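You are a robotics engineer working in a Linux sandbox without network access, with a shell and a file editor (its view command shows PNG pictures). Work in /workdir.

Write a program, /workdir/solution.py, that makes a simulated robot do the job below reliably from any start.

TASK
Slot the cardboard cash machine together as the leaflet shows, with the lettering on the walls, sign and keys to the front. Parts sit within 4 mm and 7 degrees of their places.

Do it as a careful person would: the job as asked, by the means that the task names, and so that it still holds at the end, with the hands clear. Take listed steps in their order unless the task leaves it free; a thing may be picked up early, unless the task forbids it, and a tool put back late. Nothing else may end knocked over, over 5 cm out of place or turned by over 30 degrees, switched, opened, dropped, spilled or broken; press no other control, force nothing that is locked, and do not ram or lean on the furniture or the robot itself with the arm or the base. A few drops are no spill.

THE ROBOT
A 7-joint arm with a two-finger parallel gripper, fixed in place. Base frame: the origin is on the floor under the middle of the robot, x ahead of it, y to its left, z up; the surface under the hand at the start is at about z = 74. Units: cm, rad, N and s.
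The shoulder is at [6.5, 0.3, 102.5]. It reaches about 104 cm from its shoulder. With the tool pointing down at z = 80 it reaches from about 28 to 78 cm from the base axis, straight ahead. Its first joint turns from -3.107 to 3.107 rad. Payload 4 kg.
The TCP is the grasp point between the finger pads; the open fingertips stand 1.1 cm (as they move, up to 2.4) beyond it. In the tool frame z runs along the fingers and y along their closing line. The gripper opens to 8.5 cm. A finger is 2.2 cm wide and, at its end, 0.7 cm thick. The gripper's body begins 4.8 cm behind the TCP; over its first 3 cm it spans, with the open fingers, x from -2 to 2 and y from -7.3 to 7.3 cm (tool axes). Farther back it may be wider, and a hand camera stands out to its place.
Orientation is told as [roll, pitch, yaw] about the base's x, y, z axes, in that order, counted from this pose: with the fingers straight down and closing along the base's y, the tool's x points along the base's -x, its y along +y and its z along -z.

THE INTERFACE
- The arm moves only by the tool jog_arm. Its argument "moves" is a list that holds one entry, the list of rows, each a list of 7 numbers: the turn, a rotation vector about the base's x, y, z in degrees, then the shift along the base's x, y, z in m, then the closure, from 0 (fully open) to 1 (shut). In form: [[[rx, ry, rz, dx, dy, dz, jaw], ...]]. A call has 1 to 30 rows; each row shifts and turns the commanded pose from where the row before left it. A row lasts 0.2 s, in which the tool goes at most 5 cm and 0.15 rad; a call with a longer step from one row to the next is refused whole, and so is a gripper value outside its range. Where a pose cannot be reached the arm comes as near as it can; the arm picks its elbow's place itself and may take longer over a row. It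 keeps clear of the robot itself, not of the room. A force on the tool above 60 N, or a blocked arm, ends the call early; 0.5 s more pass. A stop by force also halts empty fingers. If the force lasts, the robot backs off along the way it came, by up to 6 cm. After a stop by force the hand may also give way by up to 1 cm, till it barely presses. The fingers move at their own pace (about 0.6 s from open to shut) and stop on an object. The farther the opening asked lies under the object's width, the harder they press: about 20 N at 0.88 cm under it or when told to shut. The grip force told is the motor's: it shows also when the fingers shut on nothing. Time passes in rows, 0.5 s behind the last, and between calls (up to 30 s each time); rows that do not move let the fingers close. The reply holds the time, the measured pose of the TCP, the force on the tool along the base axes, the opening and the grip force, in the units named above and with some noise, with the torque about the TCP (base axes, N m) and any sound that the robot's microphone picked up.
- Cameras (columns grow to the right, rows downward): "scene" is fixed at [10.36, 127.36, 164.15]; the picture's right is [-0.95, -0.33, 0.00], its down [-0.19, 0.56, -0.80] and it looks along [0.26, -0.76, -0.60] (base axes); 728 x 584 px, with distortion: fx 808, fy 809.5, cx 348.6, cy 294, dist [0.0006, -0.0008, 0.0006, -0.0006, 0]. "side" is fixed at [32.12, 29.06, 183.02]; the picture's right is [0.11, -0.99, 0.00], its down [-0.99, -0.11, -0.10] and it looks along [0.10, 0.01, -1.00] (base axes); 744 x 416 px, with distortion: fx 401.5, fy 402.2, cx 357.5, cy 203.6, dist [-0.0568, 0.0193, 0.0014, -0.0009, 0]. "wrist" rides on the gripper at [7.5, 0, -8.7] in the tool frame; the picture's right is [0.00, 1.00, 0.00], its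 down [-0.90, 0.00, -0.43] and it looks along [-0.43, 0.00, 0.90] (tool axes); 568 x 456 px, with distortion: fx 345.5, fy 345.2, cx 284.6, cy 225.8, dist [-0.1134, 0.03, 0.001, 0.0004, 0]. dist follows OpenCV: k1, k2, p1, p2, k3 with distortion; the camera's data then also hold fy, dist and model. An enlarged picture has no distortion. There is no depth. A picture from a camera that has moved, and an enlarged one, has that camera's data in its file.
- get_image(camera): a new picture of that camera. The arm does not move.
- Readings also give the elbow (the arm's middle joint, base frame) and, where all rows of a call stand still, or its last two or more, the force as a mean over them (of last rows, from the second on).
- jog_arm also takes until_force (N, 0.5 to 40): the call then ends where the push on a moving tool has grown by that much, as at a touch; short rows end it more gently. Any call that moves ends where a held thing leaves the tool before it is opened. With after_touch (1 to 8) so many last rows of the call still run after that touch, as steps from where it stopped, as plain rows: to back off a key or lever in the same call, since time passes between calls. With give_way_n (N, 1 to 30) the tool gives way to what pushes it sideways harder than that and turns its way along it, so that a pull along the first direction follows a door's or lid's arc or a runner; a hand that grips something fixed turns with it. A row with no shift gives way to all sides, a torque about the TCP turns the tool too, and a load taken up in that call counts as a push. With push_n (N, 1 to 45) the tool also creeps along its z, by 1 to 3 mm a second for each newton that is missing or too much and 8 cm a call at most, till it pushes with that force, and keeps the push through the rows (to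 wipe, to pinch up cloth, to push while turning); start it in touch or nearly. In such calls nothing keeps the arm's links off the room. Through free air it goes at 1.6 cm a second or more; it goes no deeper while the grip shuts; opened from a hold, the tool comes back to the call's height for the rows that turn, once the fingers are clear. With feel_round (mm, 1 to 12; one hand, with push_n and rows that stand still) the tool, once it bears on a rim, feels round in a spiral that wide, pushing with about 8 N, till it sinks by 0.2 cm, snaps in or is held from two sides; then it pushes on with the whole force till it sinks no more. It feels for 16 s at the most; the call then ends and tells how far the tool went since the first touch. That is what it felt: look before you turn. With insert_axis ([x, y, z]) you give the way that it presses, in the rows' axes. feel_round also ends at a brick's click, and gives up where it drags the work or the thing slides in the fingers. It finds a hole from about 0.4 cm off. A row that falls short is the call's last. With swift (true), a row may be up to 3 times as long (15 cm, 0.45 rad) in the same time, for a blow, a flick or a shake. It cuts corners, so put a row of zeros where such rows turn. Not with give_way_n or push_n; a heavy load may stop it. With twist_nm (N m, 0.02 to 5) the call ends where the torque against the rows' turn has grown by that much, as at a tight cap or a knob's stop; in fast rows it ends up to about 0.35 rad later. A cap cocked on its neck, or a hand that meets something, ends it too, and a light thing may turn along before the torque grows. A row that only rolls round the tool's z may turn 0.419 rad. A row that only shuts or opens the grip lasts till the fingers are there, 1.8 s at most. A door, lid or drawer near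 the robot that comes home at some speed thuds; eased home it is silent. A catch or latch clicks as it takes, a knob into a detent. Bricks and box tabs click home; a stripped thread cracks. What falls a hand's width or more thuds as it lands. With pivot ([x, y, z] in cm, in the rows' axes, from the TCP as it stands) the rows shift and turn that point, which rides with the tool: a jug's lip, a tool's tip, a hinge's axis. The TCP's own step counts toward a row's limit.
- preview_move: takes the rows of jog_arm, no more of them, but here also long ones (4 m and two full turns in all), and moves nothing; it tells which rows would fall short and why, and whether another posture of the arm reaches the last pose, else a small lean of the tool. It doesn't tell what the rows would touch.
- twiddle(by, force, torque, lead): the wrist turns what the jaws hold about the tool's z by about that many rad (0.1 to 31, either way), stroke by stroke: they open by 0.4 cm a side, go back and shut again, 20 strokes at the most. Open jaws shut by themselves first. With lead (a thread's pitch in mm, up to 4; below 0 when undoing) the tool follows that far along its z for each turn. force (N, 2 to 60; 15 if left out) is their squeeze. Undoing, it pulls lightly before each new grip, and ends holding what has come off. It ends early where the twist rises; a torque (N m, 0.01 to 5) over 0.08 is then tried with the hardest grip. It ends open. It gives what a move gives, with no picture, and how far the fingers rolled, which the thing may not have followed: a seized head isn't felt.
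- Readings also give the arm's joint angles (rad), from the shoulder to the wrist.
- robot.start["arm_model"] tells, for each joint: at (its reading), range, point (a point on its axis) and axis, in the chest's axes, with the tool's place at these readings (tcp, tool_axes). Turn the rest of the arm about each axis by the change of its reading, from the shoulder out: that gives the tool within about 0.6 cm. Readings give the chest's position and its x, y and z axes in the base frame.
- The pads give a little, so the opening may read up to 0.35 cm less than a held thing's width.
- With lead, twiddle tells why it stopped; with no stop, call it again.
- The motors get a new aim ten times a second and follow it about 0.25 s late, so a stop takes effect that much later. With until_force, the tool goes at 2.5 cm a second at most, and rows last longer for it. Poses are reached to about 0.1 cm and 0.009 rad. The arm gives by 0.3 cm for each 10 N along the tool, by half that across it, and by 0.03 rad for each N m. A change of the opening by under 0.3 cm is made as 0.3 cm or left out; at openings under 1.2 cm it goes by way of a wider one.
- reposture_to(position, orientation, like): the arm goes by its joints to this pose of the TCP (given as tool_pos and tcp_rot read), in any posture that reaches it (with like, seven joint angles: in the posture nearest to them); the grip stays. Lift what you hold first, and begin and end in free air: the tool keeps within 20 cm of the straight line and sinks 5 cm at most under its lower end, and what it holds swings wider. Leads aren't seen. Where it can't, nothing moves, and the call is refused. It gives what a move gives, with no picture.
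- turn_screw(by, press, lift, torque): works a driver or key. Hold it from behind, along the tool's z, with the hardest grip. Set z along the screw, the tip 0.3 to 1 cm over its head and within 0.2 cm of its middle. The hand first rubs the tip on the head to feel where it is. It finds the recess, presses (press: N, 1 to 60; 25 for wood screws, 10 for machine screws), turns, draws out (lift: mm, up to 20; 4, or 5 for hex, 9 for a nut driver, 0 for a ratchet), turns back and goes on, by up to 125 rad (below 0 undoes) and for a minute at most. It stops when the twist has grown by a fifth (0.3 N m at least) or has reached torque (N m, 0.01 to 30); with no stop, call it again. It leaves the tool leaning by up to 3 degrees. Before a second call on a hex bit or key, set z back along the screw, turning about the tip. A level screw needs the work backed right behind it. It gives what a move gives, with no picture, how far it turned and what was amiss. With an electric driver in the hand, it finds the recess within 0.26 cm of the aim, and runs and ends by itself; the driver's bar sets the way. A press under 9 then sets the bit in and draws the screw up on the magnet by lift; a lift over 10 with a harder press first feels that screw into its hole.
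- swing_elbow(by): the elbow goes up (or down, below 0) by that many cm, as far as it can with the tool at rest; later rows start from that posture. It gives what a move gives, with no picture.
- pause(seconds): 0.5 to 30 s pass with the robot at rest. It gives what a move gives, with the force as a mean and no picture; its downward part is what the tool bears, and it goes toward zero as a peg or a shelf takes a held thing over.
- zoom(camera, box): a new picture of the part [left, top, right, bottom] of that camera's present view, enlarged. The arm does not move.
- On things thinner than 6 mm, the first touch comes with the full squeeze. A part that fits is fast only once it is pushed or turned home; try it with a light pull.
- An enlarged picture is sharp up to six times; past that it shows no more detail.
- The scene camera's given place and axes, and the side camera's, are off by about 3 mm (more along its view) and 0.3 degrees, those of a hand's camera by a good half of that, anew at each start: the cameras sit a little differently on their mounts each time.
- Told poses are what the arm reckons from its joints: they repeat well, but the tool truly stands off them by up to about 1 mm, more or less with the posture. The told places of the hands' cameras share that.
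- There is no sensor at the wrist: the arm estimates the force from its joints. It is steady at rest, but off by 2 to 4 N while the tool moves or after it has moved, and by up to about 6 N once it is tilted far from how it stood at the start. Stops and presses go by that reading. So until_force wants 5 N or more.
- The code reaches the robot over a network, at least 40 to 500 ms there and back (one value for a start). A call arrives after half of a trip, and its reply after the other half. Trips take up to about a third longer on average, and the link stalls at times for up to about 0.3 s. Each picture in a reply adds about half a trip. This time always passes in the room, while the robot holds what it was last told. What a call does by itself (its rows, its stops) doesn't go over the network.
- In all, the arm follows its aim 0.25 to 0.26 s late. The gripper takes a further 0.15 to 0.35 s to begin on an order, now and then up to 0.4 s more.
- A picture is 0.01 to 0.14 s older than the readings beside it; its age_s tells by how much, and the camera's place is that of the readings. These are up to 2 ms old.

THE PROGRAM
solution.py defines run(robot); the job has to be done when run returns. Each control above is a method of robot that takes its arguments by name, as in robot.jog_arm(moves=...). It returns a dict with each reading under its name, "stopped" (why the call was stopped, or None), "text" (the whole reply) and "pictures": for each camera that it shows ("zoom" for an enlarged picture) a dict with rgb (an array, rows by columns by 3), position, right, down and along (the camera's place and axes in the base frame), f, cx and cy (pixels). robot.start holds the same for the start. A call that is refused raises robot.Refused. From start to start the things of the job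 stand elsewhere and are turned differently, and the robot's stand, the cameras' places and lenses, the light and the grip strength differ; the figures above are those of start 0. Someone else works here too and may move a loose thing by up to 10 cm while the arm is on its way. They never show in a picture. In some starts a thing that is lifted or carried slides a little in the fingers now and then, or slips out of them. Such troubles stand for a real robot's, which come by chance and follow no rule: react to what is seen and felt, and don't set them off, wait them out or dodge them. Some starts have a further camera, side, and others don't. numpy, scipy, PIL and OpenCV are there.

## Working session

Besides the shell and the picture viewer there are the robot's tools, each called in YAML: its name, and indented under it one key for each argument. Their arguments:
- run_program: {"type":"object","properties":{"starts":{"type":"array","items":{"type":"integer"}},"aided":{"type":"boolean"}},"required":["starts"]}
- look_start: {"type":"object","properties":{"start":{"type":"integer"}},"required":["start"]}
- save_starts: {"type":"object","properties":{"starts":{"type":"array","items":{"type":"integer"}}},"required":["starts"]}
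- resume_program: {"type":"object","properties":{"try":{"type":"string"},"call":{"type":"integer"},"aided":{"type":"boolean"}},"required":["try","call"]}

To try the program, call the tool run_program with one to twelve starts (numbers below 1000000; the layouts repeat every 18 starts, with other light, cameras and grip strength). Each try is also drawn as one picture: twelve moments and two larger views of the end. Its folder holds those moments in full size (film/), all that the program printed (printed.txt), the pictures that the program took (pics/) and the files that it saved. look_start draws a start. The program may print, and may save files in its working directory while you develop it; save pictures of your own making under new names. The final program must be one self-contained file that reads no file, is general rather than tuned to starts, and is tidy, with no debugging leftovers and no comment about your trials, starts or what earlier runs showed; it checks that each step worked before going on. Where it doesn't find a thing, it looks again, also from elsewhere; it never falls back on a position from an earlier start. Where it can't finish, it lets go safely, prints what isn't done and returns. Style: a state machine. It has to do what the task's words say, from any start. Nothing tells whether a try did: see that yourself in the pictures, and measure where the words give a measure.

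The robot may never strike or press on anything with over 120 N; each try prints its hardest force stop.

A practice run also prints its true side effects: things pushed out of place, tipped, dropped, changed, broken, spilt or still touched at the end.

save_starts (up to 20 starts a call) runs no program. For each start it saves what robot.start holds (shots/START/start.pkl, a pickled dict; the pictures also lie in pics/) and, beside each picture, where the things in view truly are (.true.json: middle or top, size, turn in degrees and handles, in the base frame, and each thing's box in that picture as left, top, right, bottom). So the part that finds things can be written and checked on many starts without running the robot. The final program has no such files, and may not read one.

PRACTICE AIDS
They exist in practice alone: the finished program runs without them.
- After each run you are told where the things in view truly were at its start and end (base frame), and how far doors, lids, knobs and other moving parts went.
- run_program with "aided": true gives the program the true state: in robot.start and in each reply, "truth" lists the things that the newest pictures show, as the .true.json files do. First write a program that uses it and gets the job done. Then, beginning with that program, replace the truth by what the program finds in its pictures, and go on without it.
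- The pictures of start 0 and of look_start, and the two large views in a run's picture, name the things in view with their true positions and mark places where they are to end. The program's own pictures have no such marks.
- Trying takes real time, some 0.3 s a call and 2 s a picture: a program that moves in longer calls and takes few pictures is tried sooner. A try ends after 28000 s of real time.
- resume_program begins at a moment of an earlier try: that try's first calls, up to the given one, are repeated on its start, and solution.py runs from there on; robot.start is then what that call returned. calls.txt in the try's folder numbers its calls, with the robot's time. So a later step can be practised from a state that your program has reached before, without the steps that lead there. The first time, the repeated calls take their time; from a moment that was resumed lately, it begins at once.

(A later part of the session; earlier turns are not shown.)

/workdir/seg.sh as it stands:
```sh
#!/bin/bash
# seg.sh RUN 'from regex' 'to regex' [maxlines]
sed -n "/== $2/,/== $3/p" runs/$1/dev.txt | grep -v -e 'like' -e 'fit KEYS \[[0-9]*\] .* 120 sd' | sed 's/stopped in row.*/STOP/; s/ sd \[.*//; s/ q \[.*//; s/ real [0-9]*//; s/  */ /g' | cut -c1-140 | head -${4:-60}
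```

run_program:
  starts: [112,113,114,115,116,117,118,119,120,121,122,123]

```text
start 112: the program ran to its end; ended at 741 s after 438 calls; force stops 0; side effects: none; picture: runs/033_start112/film.png
truly, at the start (base frame, cm): yellow motor middle [32.5, 40.7, 75.4], turned 94.0 degrees; red battery middle [37.0, 19.1, 77.2], turned -10.0 degrees; card sleeve middle [34.8, 6.9, 77.5], turned -124.0 degrees; white receipt roll middle [35.3, -3.4, 76.3], turned 126.0 degrees; roller bearer middle [40.0, 63.5, 77.4], turned 0.0 degrees; roller bearer middle [40.0, 59.3, 77.4], turned 0.0 degrees; note roller middle [37.0, 51.5, 76.3], turned 0.0 degrees; note roller middle [42.0, 51.5, 76.3], turned 0.0 degrees; play money bundle middle [40.1, 41.0, 75.4], turned -9.0 degrees; side wall middle [43.0, 72.5, 82.9], turned 0.0 degrees; side wall middle [43.0, 68.0, 82.9], turned 0.0 degrees; front wall middle [55.0, 5.0, 77.8], turned -90.0 degrees; back wall middle [65.0, 5.0, 81.8], turned -90.0 degrees; screen panel middle [60.0, 5.0, 78.8], turned -90.0 degrees; deck panel middle [60.8, 62.5, 77.0], turned -90.0 degrees; key block middle [35.5, 29.7, 75.4], turned -142.0 degrees
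truly, at the end (base frame, cm): yellow motor middle [52.2, 31.0, 76.9], turned 0.0 degrees; red battery middle [59.5, 30.1, 78.4], turned -90.0 degrees; card sleeve middle [52.3, 27.7, 78.7], turned -90.0 degrees; white receipt roll middle [59.8, 37.1, 78.1], turned -178.0 degrees; roller bearer middle [52.9, 40.9, 78.0], turned 0.0 degrees; roller bearer middle [52.9, 33.7, 78.0], turned 0.0 degrees; note roller middle [55.1, 37.5, 79.0], turned 0.0 degrees; note roller middle [50.7, 37.4, 79.0], turned 0.0 degrees; play money bundle middle [53.1, 37.4, 80.5], turned 90.0 degrees; side wall middle [55.0, 42.6, 83.5], turned 0.0 degrees; side wall middle [55.1, 25.6, 83.5], turned 0.0 degrees; front wall middle [48.5, 34.1, 79.6], turned -90.0 degrees; back wall middle [61.7, 34.1, 83.6], turned -90.0 degrees; screen panel middle [58.0, 34.1, 86.6], turned -90.0 degrees; deck panel middle [52.0, 34.1, 83.6], turned -90.0 degrees; key block middle [52.1, 34.6, 83.5], turned -90.0 degrees
fitted 19 sim 741.4 real 1442

start 113: the program ran to its end; ended at 1320 s after 551 calls; force stops 0; side effects: none; picture: runs/033_start113/film.png
truly, at the start (base frame, cm): yellow motor middle [34.2, -9.5, 75.7], turned 179.0 degrees; red battery middle [36.4, 9.3, 77.2], turned 77.0 degrees; card sleeve middle [36.8, 2.0, 77.5], turned -5.0 degrees; white receipt roll middle [32.0, 7.7, 75.5], turned 74.0 degrees; roller bearer middle [40.0, 58.5, 77.4], turned 0.0 degrees; roller bearer middle [40.0, 54.3, 77.4], turned 0.0 degrees; note roller middle [37.0, 46.5, 76.3], turned 0.0 degrees; note roller middle [42.0, 46.5, 76.3], turned 0.0 degrees; play money bundle middle [35.6, 34.7, 75.4], turned 74.0 degrees; side wall middle [43.0, 67.5, 82.9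], turned 0.0 degrees; side wall middle [43.0, 63.0, 82.9], turned 0.0 degrees; front wall middle [55.0, 0.0, 77.8], turned -90.0 degrees; back wall middle [65.0, 0.0, 81.8], turned -90.0 degrees; screen panel middle [60.0, 0.0, 78.8], turned -90.0 degrees; deck panel middle [60.8, 57.5, 77.0], turned -90.0 degrees; key block middle [32.5, 17.4, 75.2], turned 111.0 degrees
truly, at the end (base frame, cm): yellow motor middle [34.2, -9.5, 75.7], turned 179.0 degrees; red battery middle [57.7, 24.0, 79.0], turned -105.0 degrees; card sleeve middle [36.8, 2.0, 77.5], turned -5.0 degrees; white receipt roll middle [32.0, 7.7, 75.5], turned 74.0 degrees; roller bearer middle [40.0, 58.5, 77.4], turned 0.0 degrees; roller bearer middle [40.0, 54.3, 77.4], turned 0.0 degrees; note roller middle [37.0, 46.5, 76.3], turned 0.0 degrees; note roller middle [42.0, 46.5, 76.3], turned 0.0 degrees; play money bundle middle [35.6, 34.7, 75.4], turned 74.0 degrees; side wall middle [43.0, 67.5, 82.9], turned 0.0 degrees; side wall middle [43.0, 63.0, 82.9], turned 0.0 degrees; front wall middle [55.0, 0.0, 77.8], turned -90.0 degrees; back wall middle [65.0, 0.0, 81.8], turned -90.0 degrees; screen panel middle [60.0, 0.0, 78.8], turned -90.0 degrees; deck panel middle [60.8, 57.5, 77.0], turned -90.0 degrees; key block middle [32.5, 17.4, 75.2], turned 111.0 degrees
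battery: it has slipped out of the fingers
battery: the battery is not where it was
battery: it is nowhere to be seen
battery: it is nowhere to be seen
battery: it is nowhere to be seen
battery: it is nowhere to be seen
battery: it is nowhere to be seen
battery: it is nowhere to be seen
fitted 0 sim 1319.8 real 2486

start 114: the program ran to its end; ended at 724 s after 473 calls; force stops 0; side effects: none; picture: runs/033_start114/film.png
truly, at the start (base frame, cm): yellow motor middle [40.8, 2.8, 75.7], turned -168.0 degrees; red battery middle [41.4, 9.6, 77.2], turned 145.0 degrees; card sleeve middle [44.3, -7.9, 77.5], turned -177.0 degrees; white receipt roll middle [44.3, 17.6, 76.3], turned -90.0 degrees; roller bearer middle [45.0, 58.5, 77.4], turned 0.0 degrees; roller bearer middle [45.0, 54.3, 77.4], turned 0.0 degrees; note roller middle [42.0, 46.5, 76.3], turned 0.0 degrees; note roller middle [47.0, 46.5, 76.3], turned 0.0 degrees; play money bundle middle [43.7, 34.5, 75.4], turned 0.0 degrees; side wall middle [48.0, 67.5, 82.9], turned 0.0 degrees; side wall middle [48.0, 63.0, 82.9], turned 0.0 degrees; front wall middle [60.0, 0.0, 77.8], turned -90.0 degrees; back wall middle [70.0, 0.0, 81.8], turned -90.0 degrees; screen panel middle [65.0, 0.0, 78.8], turned -90.0 degrees; deck panel middle [65.8, 57.5, 77.0], turned -90.0 degrees; key block middle [38.0, 24.5, 75.3], turned 76.0 degrees
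truly, at the end (base frame, cm): yellow motor middle [57.3, 26.0, 76.9], turned 0.0 degrees; red battery middle [64.5, 25.0, 78.4], turned 90.0 degrees; card sleeve middle [57.3, 22.7, 78.7], turned 90.0 degrees; white receipt roll middle [64.8, 32.1, 78.1], turned 93.0 degrees; roller bearer middle [57.8, 35.9, 78.0], turned 0.0 degrees; roller bearer middle [57.8, 28.6, 78.0], turned 0.0 degrees; note roller middle [60.0, 32.4, 79.0], turned 167.0 degrees; note roller middle [55.6, 32.4, 79.0], turned 161.0 degrees; play money bundle middle [58.0, 32.3, 80.5], turned 90.0 degrees; side wall middle [60.1, 37.5, 83.5], turned 0.0 degrees; side wall middle [60.1, 20.5, 83.5], turned 0.0 degrees; front wall middle [53.5, 29.0, 79.6], turned -90.0 degrees; back wall middle [66.7, 29.0, 83.6], turned -90.0 degrees; screen panel middle [63.1, 29.0, 86.6], turned -90.0 degrees; deck panel middle [57.0, 29.0, 83.6], turned -90.0 degrees; key block middle [57.2, 29.5, 83.5], turned -90.0 degrees
card: it has slipped out of the fingers
fitted 19 sim 723.7 real 1445

start 115: the program ran to its end; ended at 970 s after 547 calls; force stops 0; side effects: none; picture: runs/033_start115/film.png
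truly, at the start (base frame, cm): yellow motor middle [43.3, 1.2, 75.7], turned 22.0 degrees; red battery middle [39.8, -5.8, 77.2], turned -126.0 degrees; card sleeve middle [41.1, -18.7, 77.5], turned 95.0 degrees; white receipt roll middle [35.8, 8.5, 75.1], turned -88.0 degrees; roller bearer middle [45.0, 48.5, 77.4], turned 0.0 degrees; roller bearer middle [45.0, 44.3, 77.4], turned 0.0 degrees; note roller middle [42.0, 36.5, 76.3], turned 0.0 degrees; note roller middle [47.0, 36.5, 76.3], turned 0.0 degrees; play money bundle middle [40.7, 25.7, 75.4], turned 15.0 degrees; side wall middle [48.0, 57.5, 82.9], turned 0.0 degrees; side wall middle [48.0, 53.0, 82.9], turned 0.0 degrees; front wall middle [60.0, -10.0, 77.8], turned -90.0 degrees; back wall middle [70.0, -10.0, 81.8], turned -90.0 degrees; screen panel middle [65.0, -10.0, 78.8], turned -90.0 degrees; deck panel middle [65.8, 47.5, 77.0], turned -90.0 degrees; key block middle [40.6, 14.1, 75.4], turned 93.0 degrees
truly, at the end (base frame, cm): yellow motor middle [57.2, 16.0, 76.9], turned 0.0 degrees; red battery middle [64.6, 15.1, 78.4], turned 90.0 degrees; card sleeve middle [57.3, 12.7, 78.7], turned 90.0 degrees; white receipt roll middle [64.8, 22.1, 78.1], turned 142.0 degrees; roller bearer middle [57.9, 25.9, 78.0], turned 0.0 degrees; roller bearer middle [57.9, 18.6, 78.0], turned 0.0 degrees; note roller middle [60.1, 22.4, 79.0], turned 180.0 degrees; note roller middle [55.7, 22.4, 79.0], turned 180.0 degrees; play money bundle middle [58.0, 22.3, 80.5], turned 90.0 degrees; side wall middle [60.1, 27.6, 83.5], turned 0.0 degrees; side wall middle [60.1, 10.6, 83.5], turned 0.0 degrees; front wall middle [53.5, 19.1, 79.6], turned -90.0 degrees; back wall middle [66.7,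 19.1, 83.6], turned -90.0 degrees; screen panel middle [63.1, 19.1, 86.6], turned -90.0 degrees; deck panel middle [57.0, 19.1, 83.6], turned -90.0 degrees; key block middle [57.1, 19.6, 83.5], turned -90.0 degrees
roof: it has slipped out of the fingers
roof: there is no way to take hold of it
roof: there is no way to take hold of it
roof: there is no way to take hold of it
fitted 19 sim 970.3 real 1902

start 116: the program ran to its end; ended at 713 s after 449 calls; force stops 0; side effects: none; picture: runs/033_start116/film.png
truly, at the start (base frame, cm): yellow motor middle [39.5, 17.5, 75.7], turned 0.0 degrees; red battery middle [38.5, 12.5, 77.2], turned -90.0 degrees; card sleeve middle [39.0, -4.1, 77.5], turned 130.0 degrees; white receipt roll middle [30.2, 14.6, 75.1], turned 96.0 degrees; roller bearer middle [40.0, 63.5, 77.4], turned 0.0 degrees; roller bearer middle [40.0, 59.3, 77.4], turned 0.0 degrees; note roller middle [37.0, 51.5, 76.3], turned 0.0 degrees; note roller middle [42.0, 51.5, 76.3], turned 0.0 degrees; play money bundle middle [37.5, 32.1, 75.4], turned -93.0 degrees; side wall middle [43.0, 72.5, 82.9], turned 0.0 degrees; side wall middle [43.0, 68.0, 82.9], turned 0.0 degrees; front wall middle [55.0, 5.0, 77.8], turned -90.0 degrees; back wall middle [65.0, 5.0, 81.8], turned -90.0 degrees; screen panel middle [60.0, 5.0, 78.8], turned -90.0 degrees; deck panel middle [60.8, 62.5, 77.0], turned -90.0 degrees; key block middle [36.4, 24.8, 75.4], turned -80.0 degrees
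truly, at the end (base frame, cm): yellow motor middle [52.3, 31.0, 76.9], turned 0.0 degrees; red battery middle [59.5, 30.1, 78.4], turned -90.0 degrees; card sleeve middle [52.3, 27.8, 78.7], turned 90.0 degrees; white receipt roll middle [59.8, 37.1, 78.1], turned 112.0 degrees; roller bearer middle [52.8, 40.9, 78.0], turned 0.0 degrees; roller bearer middle [52.9, 33.6, 78.0], turned 0.0 degrees; note roller middle [55.1, 37.4, 79.0], turned -179.0 degrees; note roller middle [50.6, 37.5, 79.0], turned 180.0 degrees; play money bundle middle [53.1, 37.2, 80.5], turned 90.0 degrees; side wall middle [55.1, 42.6, 83.5], turned 0.0 degrees; side wall middle [55.1, 25.6, 83.5], turned 0.0 degrees; front wall middle [48.5, 34.1, 79.6], turned -90.0 degrees; back wall middle [61.7, 34.1, 83.6], turned -90.0 degrees; screen panel middle [58.1, 34.1, 86.6], turned -90.0 degrees; deck panel middle [52.0, 34.1, 83.6], turned -90.0 degrees; key block middle [52.2, 34.6, 83.5], turned -90.0 degrees
fitted 19 sim 713.0 real 1417

start 117: the program ran to its end; ended at 752 s after 455 calls; force stops 0; side effects: none; picture: runs/033_start117/film.png
truly, at the start (base frame, cm): yellow motor middle [33.6, -6.3, 75.7], turned -171.0 degrees; red battery middle [40.6, 4.2, 77.2], turned 52.0 degrees; card sleeve middle [40.1, -11.0, 77.5], turned 165.0 degrees; white receipt roll middle [35.5, 7.4, 76.3], turned -56.0 degrees; roller bearer middle [40.0, 58.5, 77.4], turned 0.0 degrees; roller bearer middle [40.0, 54.3, 77.4], turned 0.0 degrees; note roller middle [37.0, 46.5, 76.3], turned 0.0 degrees; note roller middle [42.0, 46.5, 76.3], turned 0.0 degrees; play money bundle middle [35.0, 34.8, 75.4], turned -79.0 degrees; side wall middle [43.0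, 67.5, 82.9], turned 0.0 degrees; side wall middle [43.0, 63.0, 82.9], turned 0.0 degrees; front wall middle [55.0, 0.0, 77.8], turned -90.0 degrees; back wall middle [65.0, 0.0, 81.8], turned -90.0 degrees; screen panel middle [60.0, 0.0, 78.8], turned -90.0 degrees; deck panel middle [60.8, 57.5, 77.0], turned -90.0 degrees; key block middle [36.8, 25.4, 75.4], turned -81.0 degrees
truly, at the end (base frame, cm): yellow motor middle [52.3, 25.9, 76.9], turned 0.0 degrees; red battery middle [59.6, 24.9, 78.4], turned -90.0 degrees; card sleeve middle [52.3, 22.7, 78.7], turned -90.0 degrees; white receipt roll middle [59.8, 32.1, 78.1], turned -58.0 degrees; roller bearer middle [52.9, 35.8, 78.0], turned 0.0 degrees; roller bearer middle [52.9, 28.6, 78.0], turned 0.0 degrees; note roller middle [55.1, 32.3, 79.0], turned 180.0 degrees; note roller middle [50.7, 32.3, 79.0], turned -180.0 degrees; play money bundle middle [53.2, 32.2, 80.5], turned -90.0 degrees; side wall middle [55.1, 37.5, 83.5], turned 0.0 degrees; side wall middle [55.1, 20.4, 83.5], turned 0.0 degrees; front wall middle [48.4, 29.0, 79.6], turned -90.0 degrees; back wall middle [61.6, 28.9, 83.6], turned -90.0 degrees; screen panel middle [58.1, 29.0, 86.6], turned -90.0 degrees; deck panel middle [51.9, 28.9, 83.6], turned -90.0 degrees; key block middle [52.1, 29.5, 83.5], turned -90.0 degrees
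fitted 19 sim 751.4 real 1593

start 118: the program ran to its end; ended at 770 s after 485 calls; force stops 0; side effects: none; picture: runs/033_start118/film.png
truly, at the start (base frame, cm): yellow motor middle [42.1, 16.0, 75.3], turned 88.0 degrees; red battery middle [45.0, -6.9, 77.2], turned 159.0 degrees; card sleeve middle [50.7, 0.5, 77.5], turned -76.0 degrees; white receipt roll middle [49.3, 17.6, 76.3], turned -90.0 degrees; roller bearer middle [50.0, 58.5, 77.4], turned 0.0 degrees; roller bearer middle [50.0, 54.3, 77.4], turned 0.0 degrees; note roller middle [47.0, 46.5, 76.3], turned 0.0 degrees; note roller middle [52.0, 46.5, 76.3], turned 0.0 degrees; play money bundle middle [52.0, 36.9, 75.4], turned 0.0 degrees; side wall middle [53.0, 67.5, 82.9], turned 0.0 degrees; side wall middle [53.0, 63.0, 82.9], turned 0.0 degrees; front wall middle [65.0, 0.0, 77.8], turned -90.0 degrees; back wall middle [75.0, 0.0, 81.8], turned -90.0 degrees; screen panel middle [70.0, 0.0, 78.8], turned -90.0 degrees; deck panel middle [70.8, 57.5, 77.0], turned -90.0 degrees; key block middle [44.7, 6.7, 75.4], turned -37.0 degrees
truly, at the end (base frame, cm): yellow motor middle [62.3, 25.9, 76.9], turned 0.0 degrees; red battery middle [69.5, 25.0, 78.4], turned -90.0 degrees; card sleeve middle [62.3, 22.7, 78.7], turned -90.0 degrees; white receipt roll middle [69.9, 32.0, 78.1], turned -128.0 degrees; roller bearer middle [62.8, 35.8, 78.0], turned 0.0 degrees; roller bearer middle [62.8, 28.6, 78.0], turned 0.0 degrees; note roller middle [65.1, 32.3, 79.0], turned 180.0 degrees; note roller middle [60.6, 32.3, 79.0], turned 180.0 degrees; play money bundle middle [63.0, 32.1, 80.5], turned -90.0 degrees; side wall middle [65.0, 37.5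, 83.5], turned 0.0 degrees; side wall middle [65.0, 20.5, 83.5], turned 0.0 degrees; front wall middle [58.4, 29.0, 79.6], turned -90.0 degrees; back wall middle [71.6, 29.0, 83.6], turned -90.0 degrees; screen panel middle [67.9, 29.0, 86.6], turned -90.0 degrees; deck panel middle [61.9, 29.0, 83.6], turned -90.0 degrees; key block middle [62.2, 29.5, 83.5], turned -90.0 degrees
fitted 19 sim 770.1 real 1821

start 119: the program ran to its end; ended at 749 s after 480 calls; force stops 0; side effects: none; picture: runs/033_start119/film.png
truly, at the start (base frame, cm): yellow motor middle [38.1, -5.0, 75.7], turned 59.0 degrees; red battery middle [41.8, 23.9, 77.2], turned 10.0 degrees; card sleeve middle [48.1, -8.0, 77.3], turned -3.0 degrees; white receipt roll middle [37.2, 7.2, 75.5], turned -6.0 degrees; roller bearer middle [45.0, 63.5, 77.4], turned 0.0 degrees; roller bearer middle [45.0, 59.3, 77.4], turned 0.0 degrees; note roller middle [42.0, 51.5, 76.3], turned 0.0 degrees; note roller middle [47.0, 51.5, 76.3], turned 0.0 degrees; play money bundle middle [43.4, 41.1, 75.4], turned 171.0 degrees; side wall middle [48.0, 72.5, 82.9], turned 0.0 degrees; side wall middle [48.0, 68.0, 82.9], turned 0.0 degrees; front wall middle [60.0, 5.0, 77.8], turned -90.0 degrees; back wall middle [70.0, 5.0, 81.8], turned -90.0 degrees; screen panel middle [65.0, 5.0, 78.8], turned -90.0 degrees; deck panel middle [65.8, 62.5, 77.0], turned -90.0 degrees; key block middle [44.0, 29.5, 75.4], turned -90.0 degrees
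truly, at the end (base frame, cm): yellow motor middle [57.3, 30.9, 76.9], turned 0.0 degrees; red battery middle [64.5, 30.0, 78.4], turned -91.0 degrees; card sleeve middle [57.3, 27.7, 78.7], turned 90.0 degrees; white receipt roll middle [64.9, 37.0, 78.1], turned -67.0 degrees; roller bearer middle [57.8, 40.8, 78.0], turned 0.0 degrees; roller bearer middle [57.8, 33.6, 78.0], turned 0.0 degrees; note roller middle [60.0, 37.3, 79.0], turned 167.0 degrees; note roller middle [55.6, 37.4, 79.0], turned 161.0 degrees; play money bundle middle [58.0, 37.3, 80.5], turned -90.0 degrees; side wall middle [60.1, 42.5, 83.5], turned 0.0 degrees; side wall middle [60.1, 25.5, 83.5], turned 0.0 degrees; front wall middle [53.5, 34.0, 79.6], turned -90.0 degrees; back wall middle [66.7, 33.9, 83.6], turned -90.0 degrees; screen panel middle [63.1, 34.0, 86.6], turned -90.0 degrees; deck panel middle [57.0, 33.9, 83.6], turned -90.0 degrees; key block middle [57.1, 34.4, 83.5], turned -90.0 degrees
sign: it has slipped out of the fingers
fitted 19 sim 748.6 real 1557

start 120: the program ran to its end; ended at 846 s after 465 calls; force stops 0; side effects: none; picture: runs/033_start120/film.png
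truly, at the start (base frame, cm): yellow motor middle [37.7, 5.9, 75.7], turned 166.0 degrees; red battery middle [33.7, -12.1, 77.2], turned -139.0 degrees; card sleeve middle [38.8, -17.8, 77.5], turned 108.0 degrees; white receipt roll middle [39.9, 25.2, 76.3], turned -39.0 degrees; roller bearer middle [40.0, 48.5, 77.4], turned 0.0 degrees; roller bearer middle [40.0, 44.3, 77.4], turned 0.0 degrees; note roller middle [37.0, 36.5, 76.3], turned 0.0 degrees; note roller middle [42.0, 36.5, 76.3], turned 0.0 degrees; play money bundle middle [33.0, 23.7, 75.3], turned -2.0 degrees; side wall middle [43.0, 57.5, 82.9], turned 0.0 degrees; side wall middle [43.0, 53.0, 82.9], turned 0.0 degrees; front wall middle [55.0, -10.0, 77.8], turned -90.0 degrees; back wall middle [65.0, -10.0, 81.8], turned -90.0 degrees; screen panel middle [60.0, -10.0, 78.8], turned -90.0 degrees; deck panel middle [60.8, 47.5, 77.0], turned -90.0 degrees; key block middle [34.7, -7.1, 75.4], turned 180.0 degrees
truly, at the end (base frame, cm): yellow motor middle [52.2, 15.9, 76.9], turned 0.0 degrees; red battery middle [59.5, 15.1, 78.4], turned -90.0 degrees; card sleeve middle [52.2, 12.7, 78.7], turned -90.0 degrees; white receipt roll middle [59.9, 22.0, 78.1], turned 100.0 degrees; roller bearer middle [52.8, 25.9, 78.0], turned 0.0 degrees; roller bearer middle [52.9, 18.7, 78.0], turned 0.0 degrees; note roller middle [55.1, 22.3, 79.0], turned -179.0 degrees; note roller middle [50.6, 22.4, 79.0], turned -179.0 degrees; play money bundle middle [53.1, 22.2, 80.5], turned -90.0 degrees; side wall middle [55.0, 27.6, 83.5], turned 0.0 degrees; side wall middle [55.0, 10.6, 83.5], turned 0.0 degrees; front wall middle [48.4, 19.0, 79.6], turned -90.0 degrees; back wall middle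 [61.6, 19.0, 83.6], turned -90.0 degrees; screen panel middle [58.0, 19.1, 86.6], turned -90.0 degrees; deck panel middle [51.8, 19.0, 83.6], turned -90.0 degrees; key block middle [51.9, 19.6, 83.5], turned -90.0 degrees
motor: the motor is not where it was
fitted 19 sim 846.0 real 1579

start 121: the program ran to its end; ended at 1168 s after 616 calls; force stops 0; side effects: none; picture: runs/033_start121/film.png
truly, at the start (base frame, cm): yellow motor middle [49.3, -13.4, 75.7], turned 1.0 degrees; red battery middle [47.6, 23.5, 77.2], turned 117.0 degrees; card sleeve middle [49.5, -2.5, 77.5], turned -90.0 degrees; white receipt roll middle [40.6, 38.9, 75.1], turned 83.0 degrees; roller bearer middle [50.0, 53.5, 77.4], turned 0.0 degrees; roller bearer middle [50.0, 49.3, 77.4], turned 0.0 degrees; note roller middle [47.0, 41.5, 76.3], turned 0.0 degrees; note roller middle [52.0, 41.5, 76.3], turned 0.0 degrees; play money bundle middle [47.0, 29.6, 75.4], turned -78.0 degrees; side wall middle [53.0, 62.5, 82.9], turned 0.0 degrees; side wall middle [53.0, 58.0, 82.9], turned 0.0 degrees; front wall middle [65.0, -5.0, 77.8], turned -90.0 degrees; back wall middle [75.0, -5.0, 81.8], turned -90.0 degrees; screen panel middle [70.0, -5.0, 78.8], turned -90.0 degrees; deck panel middle [70.8, 52.5, 77.0], turned -90.0 degrees; key block middle [46.1, 14.7, 75.4], turned 163.0 degrees
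truly, at the end (base frame, cm): yellow motor middle [62.1, 21.0, 76.9], turned 0.0 degrees; red battery middle [69.4, 20.0, 78.4], turned -90.0 degrees; card sleeve middle [62.1, 17.7, 78.7], turned -90.0 degrees; white receipt roll middle [69.7, 27.1, 78.1], turned -37.0 degrees; roller bearer middle [62.7, 30.8, 78.0], turned 0.0 degrees; roller bearer middle [62.8, 23.6, 78.0], turned 0.0 degrees; note roller middle [64.9, 27.3, 79.0], turned 167.0 degrees; note roller middle [60.5, 27.3, 79.0], turned 57.0 degrees; play money bundle middle [62.8, 27.2, 80.5], turned -90.0 degrees; side wall middle [64.9, 32.5, 83.5], turned 0.0 degrees; side wall middle [64.9, 15.5, 83.5], turned 0.0 degrees; front wall middle [58.3, 23.9, 79.6], turned -90.0 degrees; back wall middle [71.5, 24.0, 83.6], turned -90.0 degrees; screen panel middle [67.9, 23.9, 86.6], turned -90.0 degrees; deck panel middle [61.7, 24.0, 83.6], turned -90.0 degrees; key block middle [61.9, 24.5, 83.5], turned -90.0 degrees
motor: it has slipped out of the fingers
motor: it has been shifted
motor: it has been shifted
motor: it has slid too far in the fingers
front roller: it has slipped out of the fingers
card: it has been shifted
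fitted 19 sim 1168.2 real 2121

start 122: the program ran to its end; ended at 763 s after 481 calls; force stops 0; side effects: none; picture: runs/033_start122/film.png
truly, at the start (base frame, cm): yellow motor middle [17.2, -50.6, 75.7], turned -15.0 degrees; red battery middle [21.7, -38.0, 76.4], turned 49.0 degrees; card sleeve middle [11.4, -56.1, 77.5], turned -143.0 degrees; white receipt roll middle [21.4, -47.0, 76.3], turned 167.0 degrees; roller bearer middle [59.0, -11.7, 77.4], turned -45.0 degrees; roller bearer middle [56.1, -14.6, 77.4], turned -45.0 degrees; note roller middle [48.4, -18.0, 76.3], turned -45.0 degrees; note roller middle [52.0, -21.6, 76.3], turned -45.0 degrees; play money bundle middle [39.5, -26.3, 75.4], turned -22.0 degrees; side wall middle [67.5, -7.4, 82.9], turned -45.0 degrees; side wall middle [64.3, -10.6, 82.9], turned -45.0 degrees; front wall middle [28.3, -63.6, 77.8], turned -135.0 degrees; back wall middle [35.3, -70.7, 81.8], turned -135.0 degrees; screen panel middle [31.8, -67.2, 78.8], turned -135.0 degrees; deck panel middle [73.1, -27.1, 77.0], turned -135.0 degrees; key block middle [34.3, -35.0, 75.4], turned -135.0 degrees
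truly, at the end (base frame, cm): yellow motor middle [44.7, -43.4, 76.9], turned -45.0 degrees; red battery middle [49.2, -49.2, 78.4], turned -135.0 degrees; card sleeve middle [42.4, -45.6, 78.7], turned -135.0 degrees; white receipt roll middle [54.4, -44.5, 78.1], turned -161.0 degrees; roller bearer middle [52.1, -36.8, 78.0], turned -45.0 degrees; roller bearer middle [47.0, -41.9, 78.0], turned -45.0 degrees; note roller middle [51.2, -40.8, 79.0], turned 135.0 degrees; note roller middle [48.0, -37.8, 79.0], turned 135.0 degrees; play money bundle middle [49.6, -39.5, 80.5], turned -135.0 degrees; side wall middle [54.9, -37.1, 83.5], turned -45.0 degrees; side wall middle [42.8, -49.1, 83.5], turned -45.0 degrees; front wall middle [44.2, -38.5, 79.6], turned -135.0 degrees; back wall middle [53.6, -47.8, 83.6], turned -135.0 degrees; screen panel middle [51.0, -45.3, 86.6], turned -135.0 degrees; deck panel middle [46.6, -40.8, 83.6], turned -135.0 degrees; key block middle [47.1, -40.6, 83.5], turned -135.0 degrees
left side wall: it does not sit in its place
fitted 19 sim 762.9 real 1483

start 123: the program ran to its end; ended at 787 s after 448 calls; force stops 0; side effects: none; picture: runs/033_start123/film.png
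truly, at the start (base frame, cm): yellow motor middle [42.4, 6.0, 75.7], turned 134.0 degrees; red battery middle [41.8, -16.6, 77.2], turned 121.0 degrees; card sleeve middle [39.4, -5.9, 77.5], turned 128.0 degrees; white receipt roll middle [35.1, 12.4, 75.1], turned -79.0 degrees; roller bearer middle [45.0, 48.5, 77.4], turned 0.0 degrees; roller bearer middle [45.0, 44.3, 77.4], turned 0.0 degrees; note roller middle [42.0, 36.5, 76.3], turned 0.0 degrees; note roller middle [47.0, 36.5, 76.3], turned 0.0 degrees; play money bundle middle [40.1, 24.2, 75.4], turned -151.0 degrees; side wall middle [48.0, 57.5, 82.9], turned 0.0 degrees; side wall middle [48.0, 53.0, 82.9], turned 0.0 degrees; front wall middle [60.0, -10.0, 77.8], turned -90.0 degrees; back wall middle [70.0, -10.0, 81.8], turned -90.0 degrees; screen panel middle [65.0, -10.0, 78.8], turned -90.0 degrees; deck panel middle [65.8, 47.5, 77.0], turned -90.0 degrees; key block middle [44.0, 14.5, 75.4], turned -90.0 degrees
truly, at the end (base frame, cm): yellow motor middle [57.2, 16.0, 76.9], turned 0.0 degrees; red battery middle [64.4, 15.1, 78.4], turned 90.0 degrees; card sleeve middle [57.2, 12.7, 78.7], turned 90.0 degrees; white receipt roll middle [64.9, 22.1, 78.1], turned -83.0 degrees; roller bearer middle [57.9, 25.9, 78.0], turned 0.0 degrees; roller bearer middle [57.9, 18.7, 78.0], turned 0.0 degrees; note roller middle [60.1, 22.3, 79.0], turned 180.0 degrees; note roller middle [55.7, 22.4, 79.0], turned 180.0 degrees; play money bundle middle [58.1, 22.3, 80.5], turned 90.0 degrees; side wall middle [60.1, 27.6, 83.5], turned 0.0 degrees; side wall middle [60.1, 10.6, 83.5], turned 0.0 degrees; front wall middle [53.5, 19.1, 79.6], turned -90.0 degrees; back wall middle [66.7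, 19.0, 83.6], turned -90.0 degrees; screen panel middle [63.1, 19.1, 86.6], turned -90.0 degrees; deck panel middle [56.9, 19.0, 83.6], turned -90.0 degrees; key block middle [57.0, 19.5, 83.5], turned -90.0 degrees
fitted 19 sim 786.5 real 1559
```

```bash
cd /workdir && ./seg.sh 033_start113 'battery:plan' 'xxx' 400 | grep -v -e ' jog [0-9]* t [0-9.]* \[' -e ' swi ' | head -70
```

```text
== battery:plan call 29
 choose_grasp c0.80 w1.7 o2.7 r2.8 tcp[ 0.00 -0.02 1.46] z[ 0.00 -0.00 -1.00] cam[ 0.00 1.00 -0.00] 1s
== battery:approach call 29
 fit BATTERY [32] [ 0.02 -0.00 -0.01 0.03 0.09 2.35] 0.94/0.64 128
 fit BATTERY [32] [ 0.02 -0.00 -0.01 0.03 0.08 2.43] 0.94/0.64 128
 fit BATTERY [32] [-0.00 -0.00 -0.01 0.02 0.02 0.01] 0.95/0.64 128
 fit MOTOR [33] [-0.02 -0.06 -0.05 -0.60 0.94 -0.10] 0.95/0.71 120
 fit ROLL [33] [-0.04 0.07 -0.05 1.87 -0.19 1.73] 0.98/0.71 110
 fit MONEY [33] [ 0.01 0.00 -0.05 0.73 0.14 -0.01] 0.99/0.77 120
== battery:grip call 33
 35 jog 10 un=7 t 70.8 [36.34, 9.34, 79.08] F [-1.3, -1.1, 0.0] w 2.71 0.0 2s 
 36 jog 2 un=7 t 71.8 [36.38, 9.39, 78.74] F [1.0, -1.7, 1.1] w 2.71 0.1 1s 
 38 jog 2 t 74.3 off [-23.15 -15.66 0.58] rot [ 0.19 0.05 167.24] F [-0.7, -1.5, 0.3] w 1.73 17.8 3s 
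== battery:carry call 38
 40 jog 30 t 81.2 off [-0.18 -0.17 10.84] rot [ 0.01 0.12 -0.64] F [-2.7, -1.4, -0.2] w 1.36 0.1
 41 pau se=1 t 82.9 off [-0.18 -0.17 10.85] rot [ 0.01 0.12 -0.64] F [-2.4, -1.3, 0.1] w 1.36 0.0
!! battery: it has slipped out of the fingers
== battery:recover call 41
== battery:choose call 42 mem 332
== battery:scan call 42
 find battery 5 None [(0.48, 2.7, -5.0, 2.1), (0.48, 2.7, -5.0, 2.1), (0.47, 2.7, -5.0, 2.2)] 40s
 find battery 12 None [(0.69, 2.7, -5.0, 2.2), (0.69, 2.7, -5.0, 2.2), (0.68, 2.7, -5.0, 2.2)] 35s
 find battery 20 None [(0.72, 2.7, -5.1, 2.3), (0.71, 2.7, -5.1, 2.3), (0.71, 2.7, -5.1, 2.3)] 45s
 find battery 28 [ 2.72 -5.07 2.38 0.00 0.00 -14.70] [(0.72, 2.7, -5.1, 2.3), (0.71, 2.7, -5.1, 2.3), (0.71, 2.7, -5.1, 2.3)] 51s
== battery:plan call 110
 choose_grasp c0.80 w1.7 o2.7 r2.8 tcp[ 0.00 -0.02 1.46] z[ 0.00 -0.00 -1.00] cam[ 0.00 1.00 -0.00] 0s
== battery:approach call 110
 fit BATTERY [114] [-0.05 -0.03 -0.01 0.11 0.05 -0.13] 0.91/0.63 143
 fit BATTERY [114] [-0.05 -0.03 -0.01 0.10 0.05 -0.14] 0.91/0.62 143
 fit BATTERY [114] [ 0.00 -0.00 -0.01 0.06 0.01 0.01] 0.91/0.63 143
 fit MOTOR [115] [-0.02 -0.05 -0.04 -0.60 0.83 -0.17] 0.97/0.69 120
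 fit ROLL [115] [-0.04 0.06 -0.05 1.58 -0.07 1.75] 0.98/0.72 109
 fit SLEEVE [115] [ 0.05 -0.02 -0.08 0.33 0.03 0.27] 0.97/0.71 120
 fit MONEY [115] [ 0.01 0.00 -0.05 0.71 0.14 -0.02] 0.99/0.77 120
!! battery: the battery is not where it was
== battery:recover call 115
== battery:choose call 116 mem 864
== battery:scan call 116
 find battery 5 None [(0.48, 2.7, -5.0, 2.1), (0.48, 2.7, -5.0, 2.2), (0.48, 2.7, -5.0, 2.3)] 28s
 find battery 12 None [(0.7, 2.7, -5.0, 2.2), (0.69, 2.7, -5.0, 2.2), (0.69, 2.7, -5.0, 2.2)] 31s
 find battery 20 None [(0.7, 2.7, -5.1, 2.3), (0.7, 2.7, -5.1, 2.3), (0.69, 2.7, -5.1, 2.3)] 41s
 find battery 28 None [(0.7, 2.7, -5.1, 2.3), (0.7, 2.7, -5.1, 2.3), (0.69, 2.7, -5.1, 2.3)] 41s
!! battery: it is nowhere to be seen
== battery:recover call 188
== battery:choose call 189 mem 864
== battery:scan call 189
 196 rep t 447.2 [47.4, 22.94, 111.65] F [-1.0, -2.0, 1.1] w 8.49 0.0
 find battery 5 None [(0.49, 2.7, -5.0, 2.3), (0.49, 2.7, -5.0, 2.3), (0.49, 2.7, -5.1, 2.2)] 27s
 find battery 12 None [(0.69, 2.7, -5.0, 2.3), (0.69, 2.7, -5.0, 2.3), (0.68, 2.7, -5.0, 2.3)] 28s
 find battery 20 None [(0.7, 2.7, -5.0, 2.4), (0.7, 2.7, -5.0, 2.4), (0.7, 2.7, -5.0, 2.4)] 37s
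 find battery 28 None [(0.7, 2.7, -5.0, 2.4), (0.7, 2.7, -5.0, 2.4), (0.7, 2.7, -5.0, 2.4)] 53s
!! battery: it is nowhere to be seen
== battery:recover call 260
== battery:choose call 261 mem 869
== battery:scan call 261
 find battery 5 None [(0.51, 2.7, -5.0, 2.2), (0.51, 2.7, -5.0, 2.2), (0.49, 2.7, -5.0, 2.2)] 29s
 find battery 12 None [(0.7, 2.7, -5.0, 2.2), (0.69, 2.7, -5.0, 2.2), (0.68, 2.7, -5.0, 2.2)] 46s
 find battery 20 None [(0.7, 2.7, -5.0, 2.4), (0.7, 2.7, -5.0, 2.3), (0.7, 2.7, -5.0, 2.4)] 72s
 find battery 28 None [(0.7, 2.7, -5.0, 2.4), (0.7, 2.7, -5.0, 2.3), (0.7, 2.7, -5.0, 2.4)] 65s
!! battery: it is nowhere to be seen
== battery:recover call 332
== battery:choose call 333 mem 875
== battery:scan call 333
 find battery 5 None [(0.49, 2.7, -5.0, 2.2), (0.49, 2.7, -5.0, 2.1), (0.49, 2.7, -5.0, 2.2)] 26s
 find battery 12 None [(0.69, 2.7, -5.0, 2.2), (0.68, 2.7, -5.0, 2.1), (0.68, 2.7, -5.0, 2.2)] 31s
 find battery 20 None [(0.7, 2.7, -5.0, 2.3), (0.69, 2.7, -5.0, 2.3), (0.69, 2.7, -5.0, 2.3)] 44s
 find battery 28 None [(0.7, 2.7, -5.0, 2.3), (0.69, 2.7, -5.0, 2.3), (0.69, 2.7, -5.0, 2.3)] 51s
!! battery: it is nowhere to be seen
== battery:recover call 403
== battery:choose call 404 mem 875
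```

```bash
cd /workdir && cat src/f_find.py
```

```text
# ----------------------------------------------------------------------------
# Finding things
# ----------------------------------------------------------------------------

def racked():
    """The kit as it is laid out on its mat, in its own frame."""
    return [(BASE, np.eye(4)), (CUTTING_MAT, np.eye(4)), *((p.shape, p.rack) for p in PARTS if p.rack is not None)]


def find_kit(view):
    """The kit's rough pose, from the blue mat with the brown base on it."""
    xs, ys = np.arange(-70.0, 130), np.arange(-130.0, 130)
    ground = np.stack([*np.meshgrid(xs, ys), np.full((len(ys), len(xs)), SURFACE + 1.5)], -1)
    pixels = view.project(ground)
    rgb = view.sample(pixels) + 8
    blue = np.log(rgb[..., 2] / rgb[..., 0])
    shown = view.shows(pixels)
    blue = (shown & (blue > np.mean(np.percentile(blue[shown], (80, 99.3))))).astype(np.float32)
    around = np.stack([*np.meshgrid(np.arange(-50.0, 51), np.arange(-50.0, 51)), np.zeros((101, 101))], -1)
    guesses = []
    for heading in range(0, 360, 3):
        p = around @ turn(Z, heading)

        def inside(shape, margin):
            return ((p > shape.low - margin) & (p < shape.high + margin))[..., :2].all(-1)

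        template = 3.0 * inside(CUTTING_MAT, 0) - 2.0 * inside(CUTTING_MAT, 8) - 4.0 * inside(BASE, 0)
        _, score, _, (i, j) = cv2.minMaxLoc(cv2.matchTemplate(blue, template.astype(np.float32), cv2.TM_CCORR))
        guesses.append((-score, xs[i + 50], ys[j + 50], heading))
    kit, fits = Group(racked()), []
    for _, x, y, heading in sorted(guesses)[:4]:
        guess = pose((x, y, SURFACE - TABLE), turn(Z, heading))
        rough = Fit(kit, guess, spread((1.5, 1.5, 0.2), (0.1, 0.1, 3)), [view], most=700)
        fits.append(Fit(kit, rough.T, spread(0.3, (0.2, 0.2, 0.4)), [view], most=700))
    return max(fits, key=lambda fit: fit.support)


# Ranges of log(red / green), log(blue / green) and log(brightness), counted from the mat's colour.
COLOURS = {
    'red': ((0.52, 9), (-0.55, 0.25), (-1.3, 9)),
    'yellow': ((0.15, 0.55), (-9, -0.72), (-0.8, 9)),
    'green': ((-0.4, 0.14), (-9, -0.75), (-0.3, 9)),
    'mint': ((-0.05, 0.17), (-0.65, -0.3), (-0.9, 9)),
    'blue': ((-9, -0.1), (-0.1, 0.4), (0.0, 9)),
    'teal': ((-0.06, 0.17), (-0.36, -0.13), (-0.6, 9)),
    'purple': ((0.25, 0.9), (0.1, 9), (-1.2, 9)),
    'orange': ((0.45, 1.1), (-1.1, -0.45), (-0.9, 9)),
    'card': ((0.22, 0.62), (-0.85, -0.36), (-1.3, 9)),
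    'white': ((0.06, 0.33), (-0.38, -0.12), (-0.5, 9)),
    'grey': ((0.08, 0.42), (-0.42, -0.04), (-9, 9)),
}


def remembered(method):
    """Keep a method's results in the memory of its object."""
    def recall(self, key):
        if (method, key) not in self.memory:
            self.memory[method, key] = method(self, key)
        return self.memory[method, key]
    return recall


class Clues:
    """What a view shows of parts that are looked for: colours, and edges that no known body accounts for."""

    def __init__(self, view, kit, bodies):
        self.view, self.kit, self.bodies, self.memory = view, kit, bodies, {}
        logs = np.log(view.rgb + 8)
        tone = np.stack([logs[..., 0] - logs[..., 1], logs[..., 2] - logs[..., 1], logs.max(2)], -1)
        ground = apply(kit, grid(CUTTING_MAT.low, CUTTING_MAT.high, 1.0, MAT))
        pixels = view.project(ground)[view.sees(ground, bodies)]
        mat = view.sample(pixels[None], tone)[0] if len(pixels) else np.zeros((0, 3))
        mat = mat[mat[:, 1] - mat[:, 0] > 0.15]
        self.tone = tone - np.float32(np.median(mat, 0) if len(mat) > 10 else (-0.14, 0.17, 4.8))
        self.per_cm = view.f[0] / norm(view.onto(view.size / 2, kit[2, 3] + MAT) - view.eye)

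    @remembered
    def tint(self, colour):
        """How well each pixel goes with a colour, from -1 to 1. An overexposed one goes weakly with many."""
        low, high = np.float32(COLOURS[colour]).T
        clipped = np.float32(0.3) * (self.view.rgb > 247)
        fits, may_fit = (np.minimum(self.tone + c[..., [0, 2, 1]] - low, high - self.tone + c[..., 1:2]).min(2) / 0.04
                         for c in (0 * clipped, clipped))
        most = self.standing_out() if colour == 'white' else 1 - 1.5 * clipped[..., 1]
        return np.float32(np.maximum(fits, may_fit.clip(-1, 0.4)).clip(-1, most))

    @remembered
    def new_tint(self, colour):
        """The same, without what the known bodies explain. Beyond the mat, much looks like card."""
        def cover(points, value):
            cv2.fillConvexPoly(most, cv2.convexHull(self.view.project(points).clip(-9e3, 9e3).astype(np.int32)), value)

        most = np.full_like(self.tint(colour), colour != 'card')
        around = apply(self.kit, grid(CUTTING_MAT.low - 2, CUTTING_MAT.high + 2, 1.0, MAT))
        cover(around[apply(inv(self.view.T), around)[:, 2] > 5], 1)
        for shape, T in self.bodies[2:]:
            for prism in (p for p in shape.prisms if p.colour == colour):
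                cover(apply(T, Shape(prism).corners), 0)
        return np.minimum(self.tint(colour), most)

    def standing_out(self):
        """How much brighter each pixel is than any long stretch of the picture that it lies in."""
        light = self.tone[..., 2].astype(np.float32)
        small = cv2.resize(light, None, fx=4 / self.per_cm, fy=4 / self.per_cm, interpolation=cv2.INTER_AREA)
        ground = np.full_like(small, -9)
        for a in np.radians(np.arange(0, 180, 15)):
            dx, dy = round(14 * np.cos(a)), round(14 * np.sin(a))
            line = cv2.line(np.zeros((29, 29), np.uint8), (14 - dx, 14 - dy), (14 + dx, 14 + dy), 1)
            ground = np.maximum(ground, cv2.morphologyEx(small, cv2.MORPH_OPEN, line))
        return ((light - cv2.resize(ground, light.shape[::-1]) - 0.05) / 0.08).clip(-0.1, 1)

    @cached_property
    def new_edges(self):
        """The strength of unexplained edges in eight directions, at 8 pixels a centimetre."""
        scale = 8 / self.per_cm
        rgb = cv2.resize(self.view.rgb, None, fx=scale, fy=scale, interpolation=cv2.INTER_AREA)
        dx, dy = (cv2.Sobel(rgb, -1, k, 1 - k) / 4 / (rgb.mean(2, keepdims=True) + 60) for k in (1, 0))
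        across = np.array([norm(dy * np.cos(a) - dx * np.sin(a), axis=2) for a in np.arange(8) * np.pi / 8])
        contrast = (across - 1.5 * np.roll(across, 4, 0) - 0.02).clip(0)
        unknown, points = np.ones(rgb.shape[:2], np.float32), Group(self.bodies[1:]).edges[:, 0]
        for pixel in self.view.project(points[self.view.sees(points, self.bodies)]) * scale:
            cv2.circle(unknown, pixel.astype(int).tolist(), 2, 0, -1)
        return (contrast / (contrast + 0.08) * unknown).astype(np.float16)

    @remembered
    def lines(self, slack):
        """The new edges, widened by so many pixels."""
        disc = cv2.getStructuringElement(cv2.MORPH_ELLIPSE, (2 * slack + 1,) * 2)
        wide = np.array([cv2.GaussianBlur(cv2.dilate(np.float32(e), disc), (0, 0), slack / 2) for e in self.new_edges])
        return np.float16(wide - 0.5 * wide.mean(0))

    def match(self, shape, poses, tint):
        """For each pose: the share of the shape's skin that shows its colour, less the share that does not."""
        rows, colours = shape.skin
        chosen = thinned(np.flatnonzero(colours != 'any'), 160)
        (points, normals), colours = rows[chosen].transpose(1, 0, 2), colours[chosen]
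        R, p = poses[:, :3, :3], poses[:, :3, 3]
        facing = (np.einsum('nij,ni->nj', R, unit(self.view.eye - p)) @ normals.T).clip(0)
        pixels = self.view.project(points @ R.transpose(0, 2, 1) + p[:, None])
        facing *= self.view.shows(pixels) * np.where(np.isin(colours, ('green', 'blue')), 3, 1)
        return sum((self.view.sample(pixels[:, colours == c], tint(c)) * facing[:, colours == c]).sum(1)
                   for c in set(colours)) * 4 / len(points)

    def outline(self, shape, poses, slack):
        """For each pose: how well new edges run along the shape's outline."""
        p, along, n1, n2 = thinned(shape.edges, 499).transpose(1, 0, 2)
        to_eye = np.einsum('nij,ni->nj', poses[:, :3, :3], self.view.eye - poses[:, :3, 3])
        n, i = thinned(np.argwhere((to_eye @ n1.T) * (to_eye @ n2.T) < 0), 50 * len(poses)).T
        a, b = (self.view.project(np.einsum('nij,nj->ni', poses[n, :3, :3], q) + poses[n, :3, 3])
                for q in (p[i], p[i] + 0.1 * along[i]))
        lines, shown = self.lines(slack), self.view.shows(a)
        u, v = (a * shown[:, None] * 8 / self.per_cm).astype(int).clip(0, np.array(lines.shape[:0:-1]) - 1).T
        found = lines[np.rint(np.arctan2(*(b - a).T[::-1]) * 8 / np.pi).astype(int) % 8, v, u] * shown
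        return np.bincount(n, found, len(poses)) / np.bincount(n, minlength=len(poses)).clip(1)


def grid(low, high, spacing, z):
    x, y = np.meshgrid(*(np.arange(low[i], high[i], spacing) for i in (0, 1)))
    return np.c_[x.ravel(), y.ravel(), np.full(x.size, z)]


ATTITUDES = [np.eye(3), turn(Y, 90), turn(X, 90), turn(Y, -90), turn(X, -90), turn(X, 180)]


class Relief:
    """The heights, in the kit's frame, on which a part can come to rest: the table, the mat and the bodies.

    What juts out high above the machine's sides is left out, since a part can lie under it.
    """

    def __init__(self, kit, bodies):
        self.heights = np.full((640, 640), TABLE, np.float32)
        for shape, T in bodies:
            if shape is not ROOM:
                points = apply(inv(kit) @ T, np.vstack([shape.edges[:, 0], shape.skin[0][:, 0]]))
                points = points[(points[:, 2] < 5) | (np.abs(np.abs(points[:, 1]) - 9.6) > 0.75)]
                np.maximum.at(self.heights, self.cells(points), points[:, 2])
        self.heights = cv2.morphologyEx(self.heights, cv2.MORPH_CLOSE, np.ones((7, 7)))

    @staticmethod
    def cells(points):
        return tuple((4 * points[..., k] + 320).astype(int).clip(0, 639) for k in (0, 1))

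    def under(self, points):
        return self.heights[self.cells(points)]

    def rest(self, shape, poses, tilts=()):
        """The poses lowered till the shape touches, and tilted by these angles where that lets it sink."""
        points = np.vstack([thinned(shape.edges[:, 0], 120), thinned(shape.skin[0][:, 0], 80)]) - shape.middle

        def lowered(R):
            arms = points @ R.transpose(0, 2, 1)
            needs = self.under(arms + poses[:, None, :3, 3]) - arms[..., 2]
            return arms, needs, needs.max(1)

        poses = poses @ pose(shape.middle)
        arms, needs, poses[:, 2, 3] = lowered(poses[:, :3, :3])
        for angle in np.radians(tilts):
            bearing = (needs - poses[:, 2:3, 3] + angle * points.std()).clip(0)
            axes = unit(np.cross(np.einsum('nk,nki->ni', bearing, arms), Z))
            R = Rotation.from_rotvec(angle * axes).as_matrix() @ poses[:, :3, :3]
            tried = lowered(R)
            lower = tried[2] < poses[:, 2, 3]
            for old, new in zip((poses[:, :3, :3], arms, needs, poses[:, 2, 3]), (R, *tried)):
                old[lower] = new[lower]
        return poses @ pose(-shape.middle)


def spots(colour, height, clues, relief):
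    """Places of the kit's frame that newly show a colour at a height above the relief, the likeliest first."""
    points = grid(CUTTING_MAT.low - 14, CUTTING_MAT.high + 14, 0.5, 0)
    points[:, 2] = relief.under(points) + height
    total, seen = np.zeros(len(points)), np.zeros(len(points))
    for c in clues:
        fits = c.new_tint(colour).clip(0)
        peak = cv2.GaussianBlur(fits, (0, 0), 0.6 * c.per_cm) - cv2.blur(fits, (int(14 * c.per_cm),) * 2)
        pixels = c.view.project(apply(c.kit, points))
        shown = c.view.shows(pixels)
        total[shown] += peak[tuple(pixels[shown].astype(int).T[::-1])]
        seen += shown
    worth = total / (seen + 0.7)
    points, found = points[np.argsort(-worth)[:np.sum(worth > 0.06)]], []
    while len(points) and len(found) < 3:
        found.append(points[0])
        points = points[norm((points - points[0])[:, :2], axis=1) > 3]
    return found


def guesses(shape, attitude, spot, doubt, clues, relief):
    """Resting poses that best explain the clues, with the origin of the attitude within a doubt of a spot."""
    rng, kit = np.random.default_rng(0), clues[0].kit
    around = apply(kit, spot + doubt * np.array([X, -X, Y, -Y, 0 * Z]))
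    clues = sorted(clues, key=lambda c: -c.view.sees(around, c.bodies).sum() - c.per_cm / 100)[:4]

    def scattered(poses, copies, shift, lean, twist):
        poses = np.repeat(poses, copies, 0)
        turns = rng.normal(size=(len(poses), 3)) * np.radians([lean, lean, twist])
        poses[:, :3, :3] = Rotation.from_rotvec(turns).as_matrix() @ poses[:, :3, :3]
        poses[:, :2, 3] += rng.normal(size=(len(poses), 2)) * shift
        return poses

    poses = np.array([pose(spot, turn(Z, heading)) @ attitude for heading in range(0, 360, 15)])
    fine = 25 / norm(shape.high - shape.low)
    for copies, shift, lean, twist, tilts, slack, kept in (
            (round(45 * doubt), doubt, 3, 7, (25, 15, 8, 4), 5, 40), (20, 0.6, 6, 2 * fine, (8, 4, 2), 3, 16),
            (25, 0.25, 3, fine, (3, 1.5), 2, 10), (25, 0.1, 1.5, 0.4 * fine, (1,), 1, 3)):
        poses = relief.rest(shape, np.vstack([poses, scattered(poses, copies, shift, lean, twist)]), tilts)
        score = sum(c.match(shape, kit @ poses, c.new_tint).clip(0) + 2 * c.outline(shape, kit @ poses, slack)
                    for c in clues)
        order, best = np.argsort(-score), []
        while len(order) and len(best) < kept:
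            best.append(order[0])
            order = order[norm((poses[order] - poses[order[0]]) * (4, 4, 4, 1), axis=(1, 2)) > 0.8]
        poses = poses[best]
    return list(zip(score[best], kit @ poses))


def likeness(shape, fit, clues):
    """How well a fitted shape agrees with the views, in its edges and in its colours: about 1 at best."""
    matches = sorted(c.match(shape, fit.T[None], c.tint)[0] for c in clues)
    return fit.support * np.interp(np.mean(matches[-2:]), (-0.3, 0.15, 1.5), (0, 0.9, 1.2))


def conviction(shape, fit, clues):
    """The likeness, weighed with how much of the outline no other body accounts for."""
    outlines = sorted(c.outline(shape, fit.T[None], 1)[0] for c in clues)
    return 0.75 * likeness(shape, fit, clues) + 0.45 * np.mean(outlines[-2:]) + 0.015 * (fit.T[2, 2] > 0.9)


def search(shape, clues, sites):
    """For each attitude: fits of a shape that lies where its colours show, or near one of the sites."""
    bodies, views = clues[0].bodies, [c.view for c in clues]
    relief, obstacles = Relief(clues[0].kit, bodies), Obstacles(bodies)
    rows, colours = shape.skin
    for R in ATTITUDES:
        on_top = colours[rows[:, 1] @ R[2] > 0.5]
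        colour = next(c for c in COLOURS if c in (colours if set(on_top) == {'any'} else on_top))
        patch = rows[colours == colour, 0] @ R.T
        attitude = pose(-np.r_[patch[:, :2].mean(0), 0], R)
        height = np.percentile(patch[:, 2], 70) - (shape.corners @ R.T)[:, 2].min()
        seeds = [(spot, max(0.9, 0.5 * norm(patch[:, :2].std(0)))) for spot in spots(colour, height, clues, relief)]
        found = [g for spot, doubt in seeds + [(site, 4.5) for site in sites]
                 for g in guesses(shape, attitude, spot, doubt, clues, relief)]
        rough = (Fit(shape, T, spread(0.25, 6), views, bodies, 120) for _, T in sorted(found, key=lambda g: -g[0])[:3])
        fits = (Fit(shape, fit.T, spread(0.1, 3), views, bodies, 120) for fit in rough)
        yield [fit for fit in fits if obstacles.gap(shape, fit.T, 0.1) > -0.4]
```

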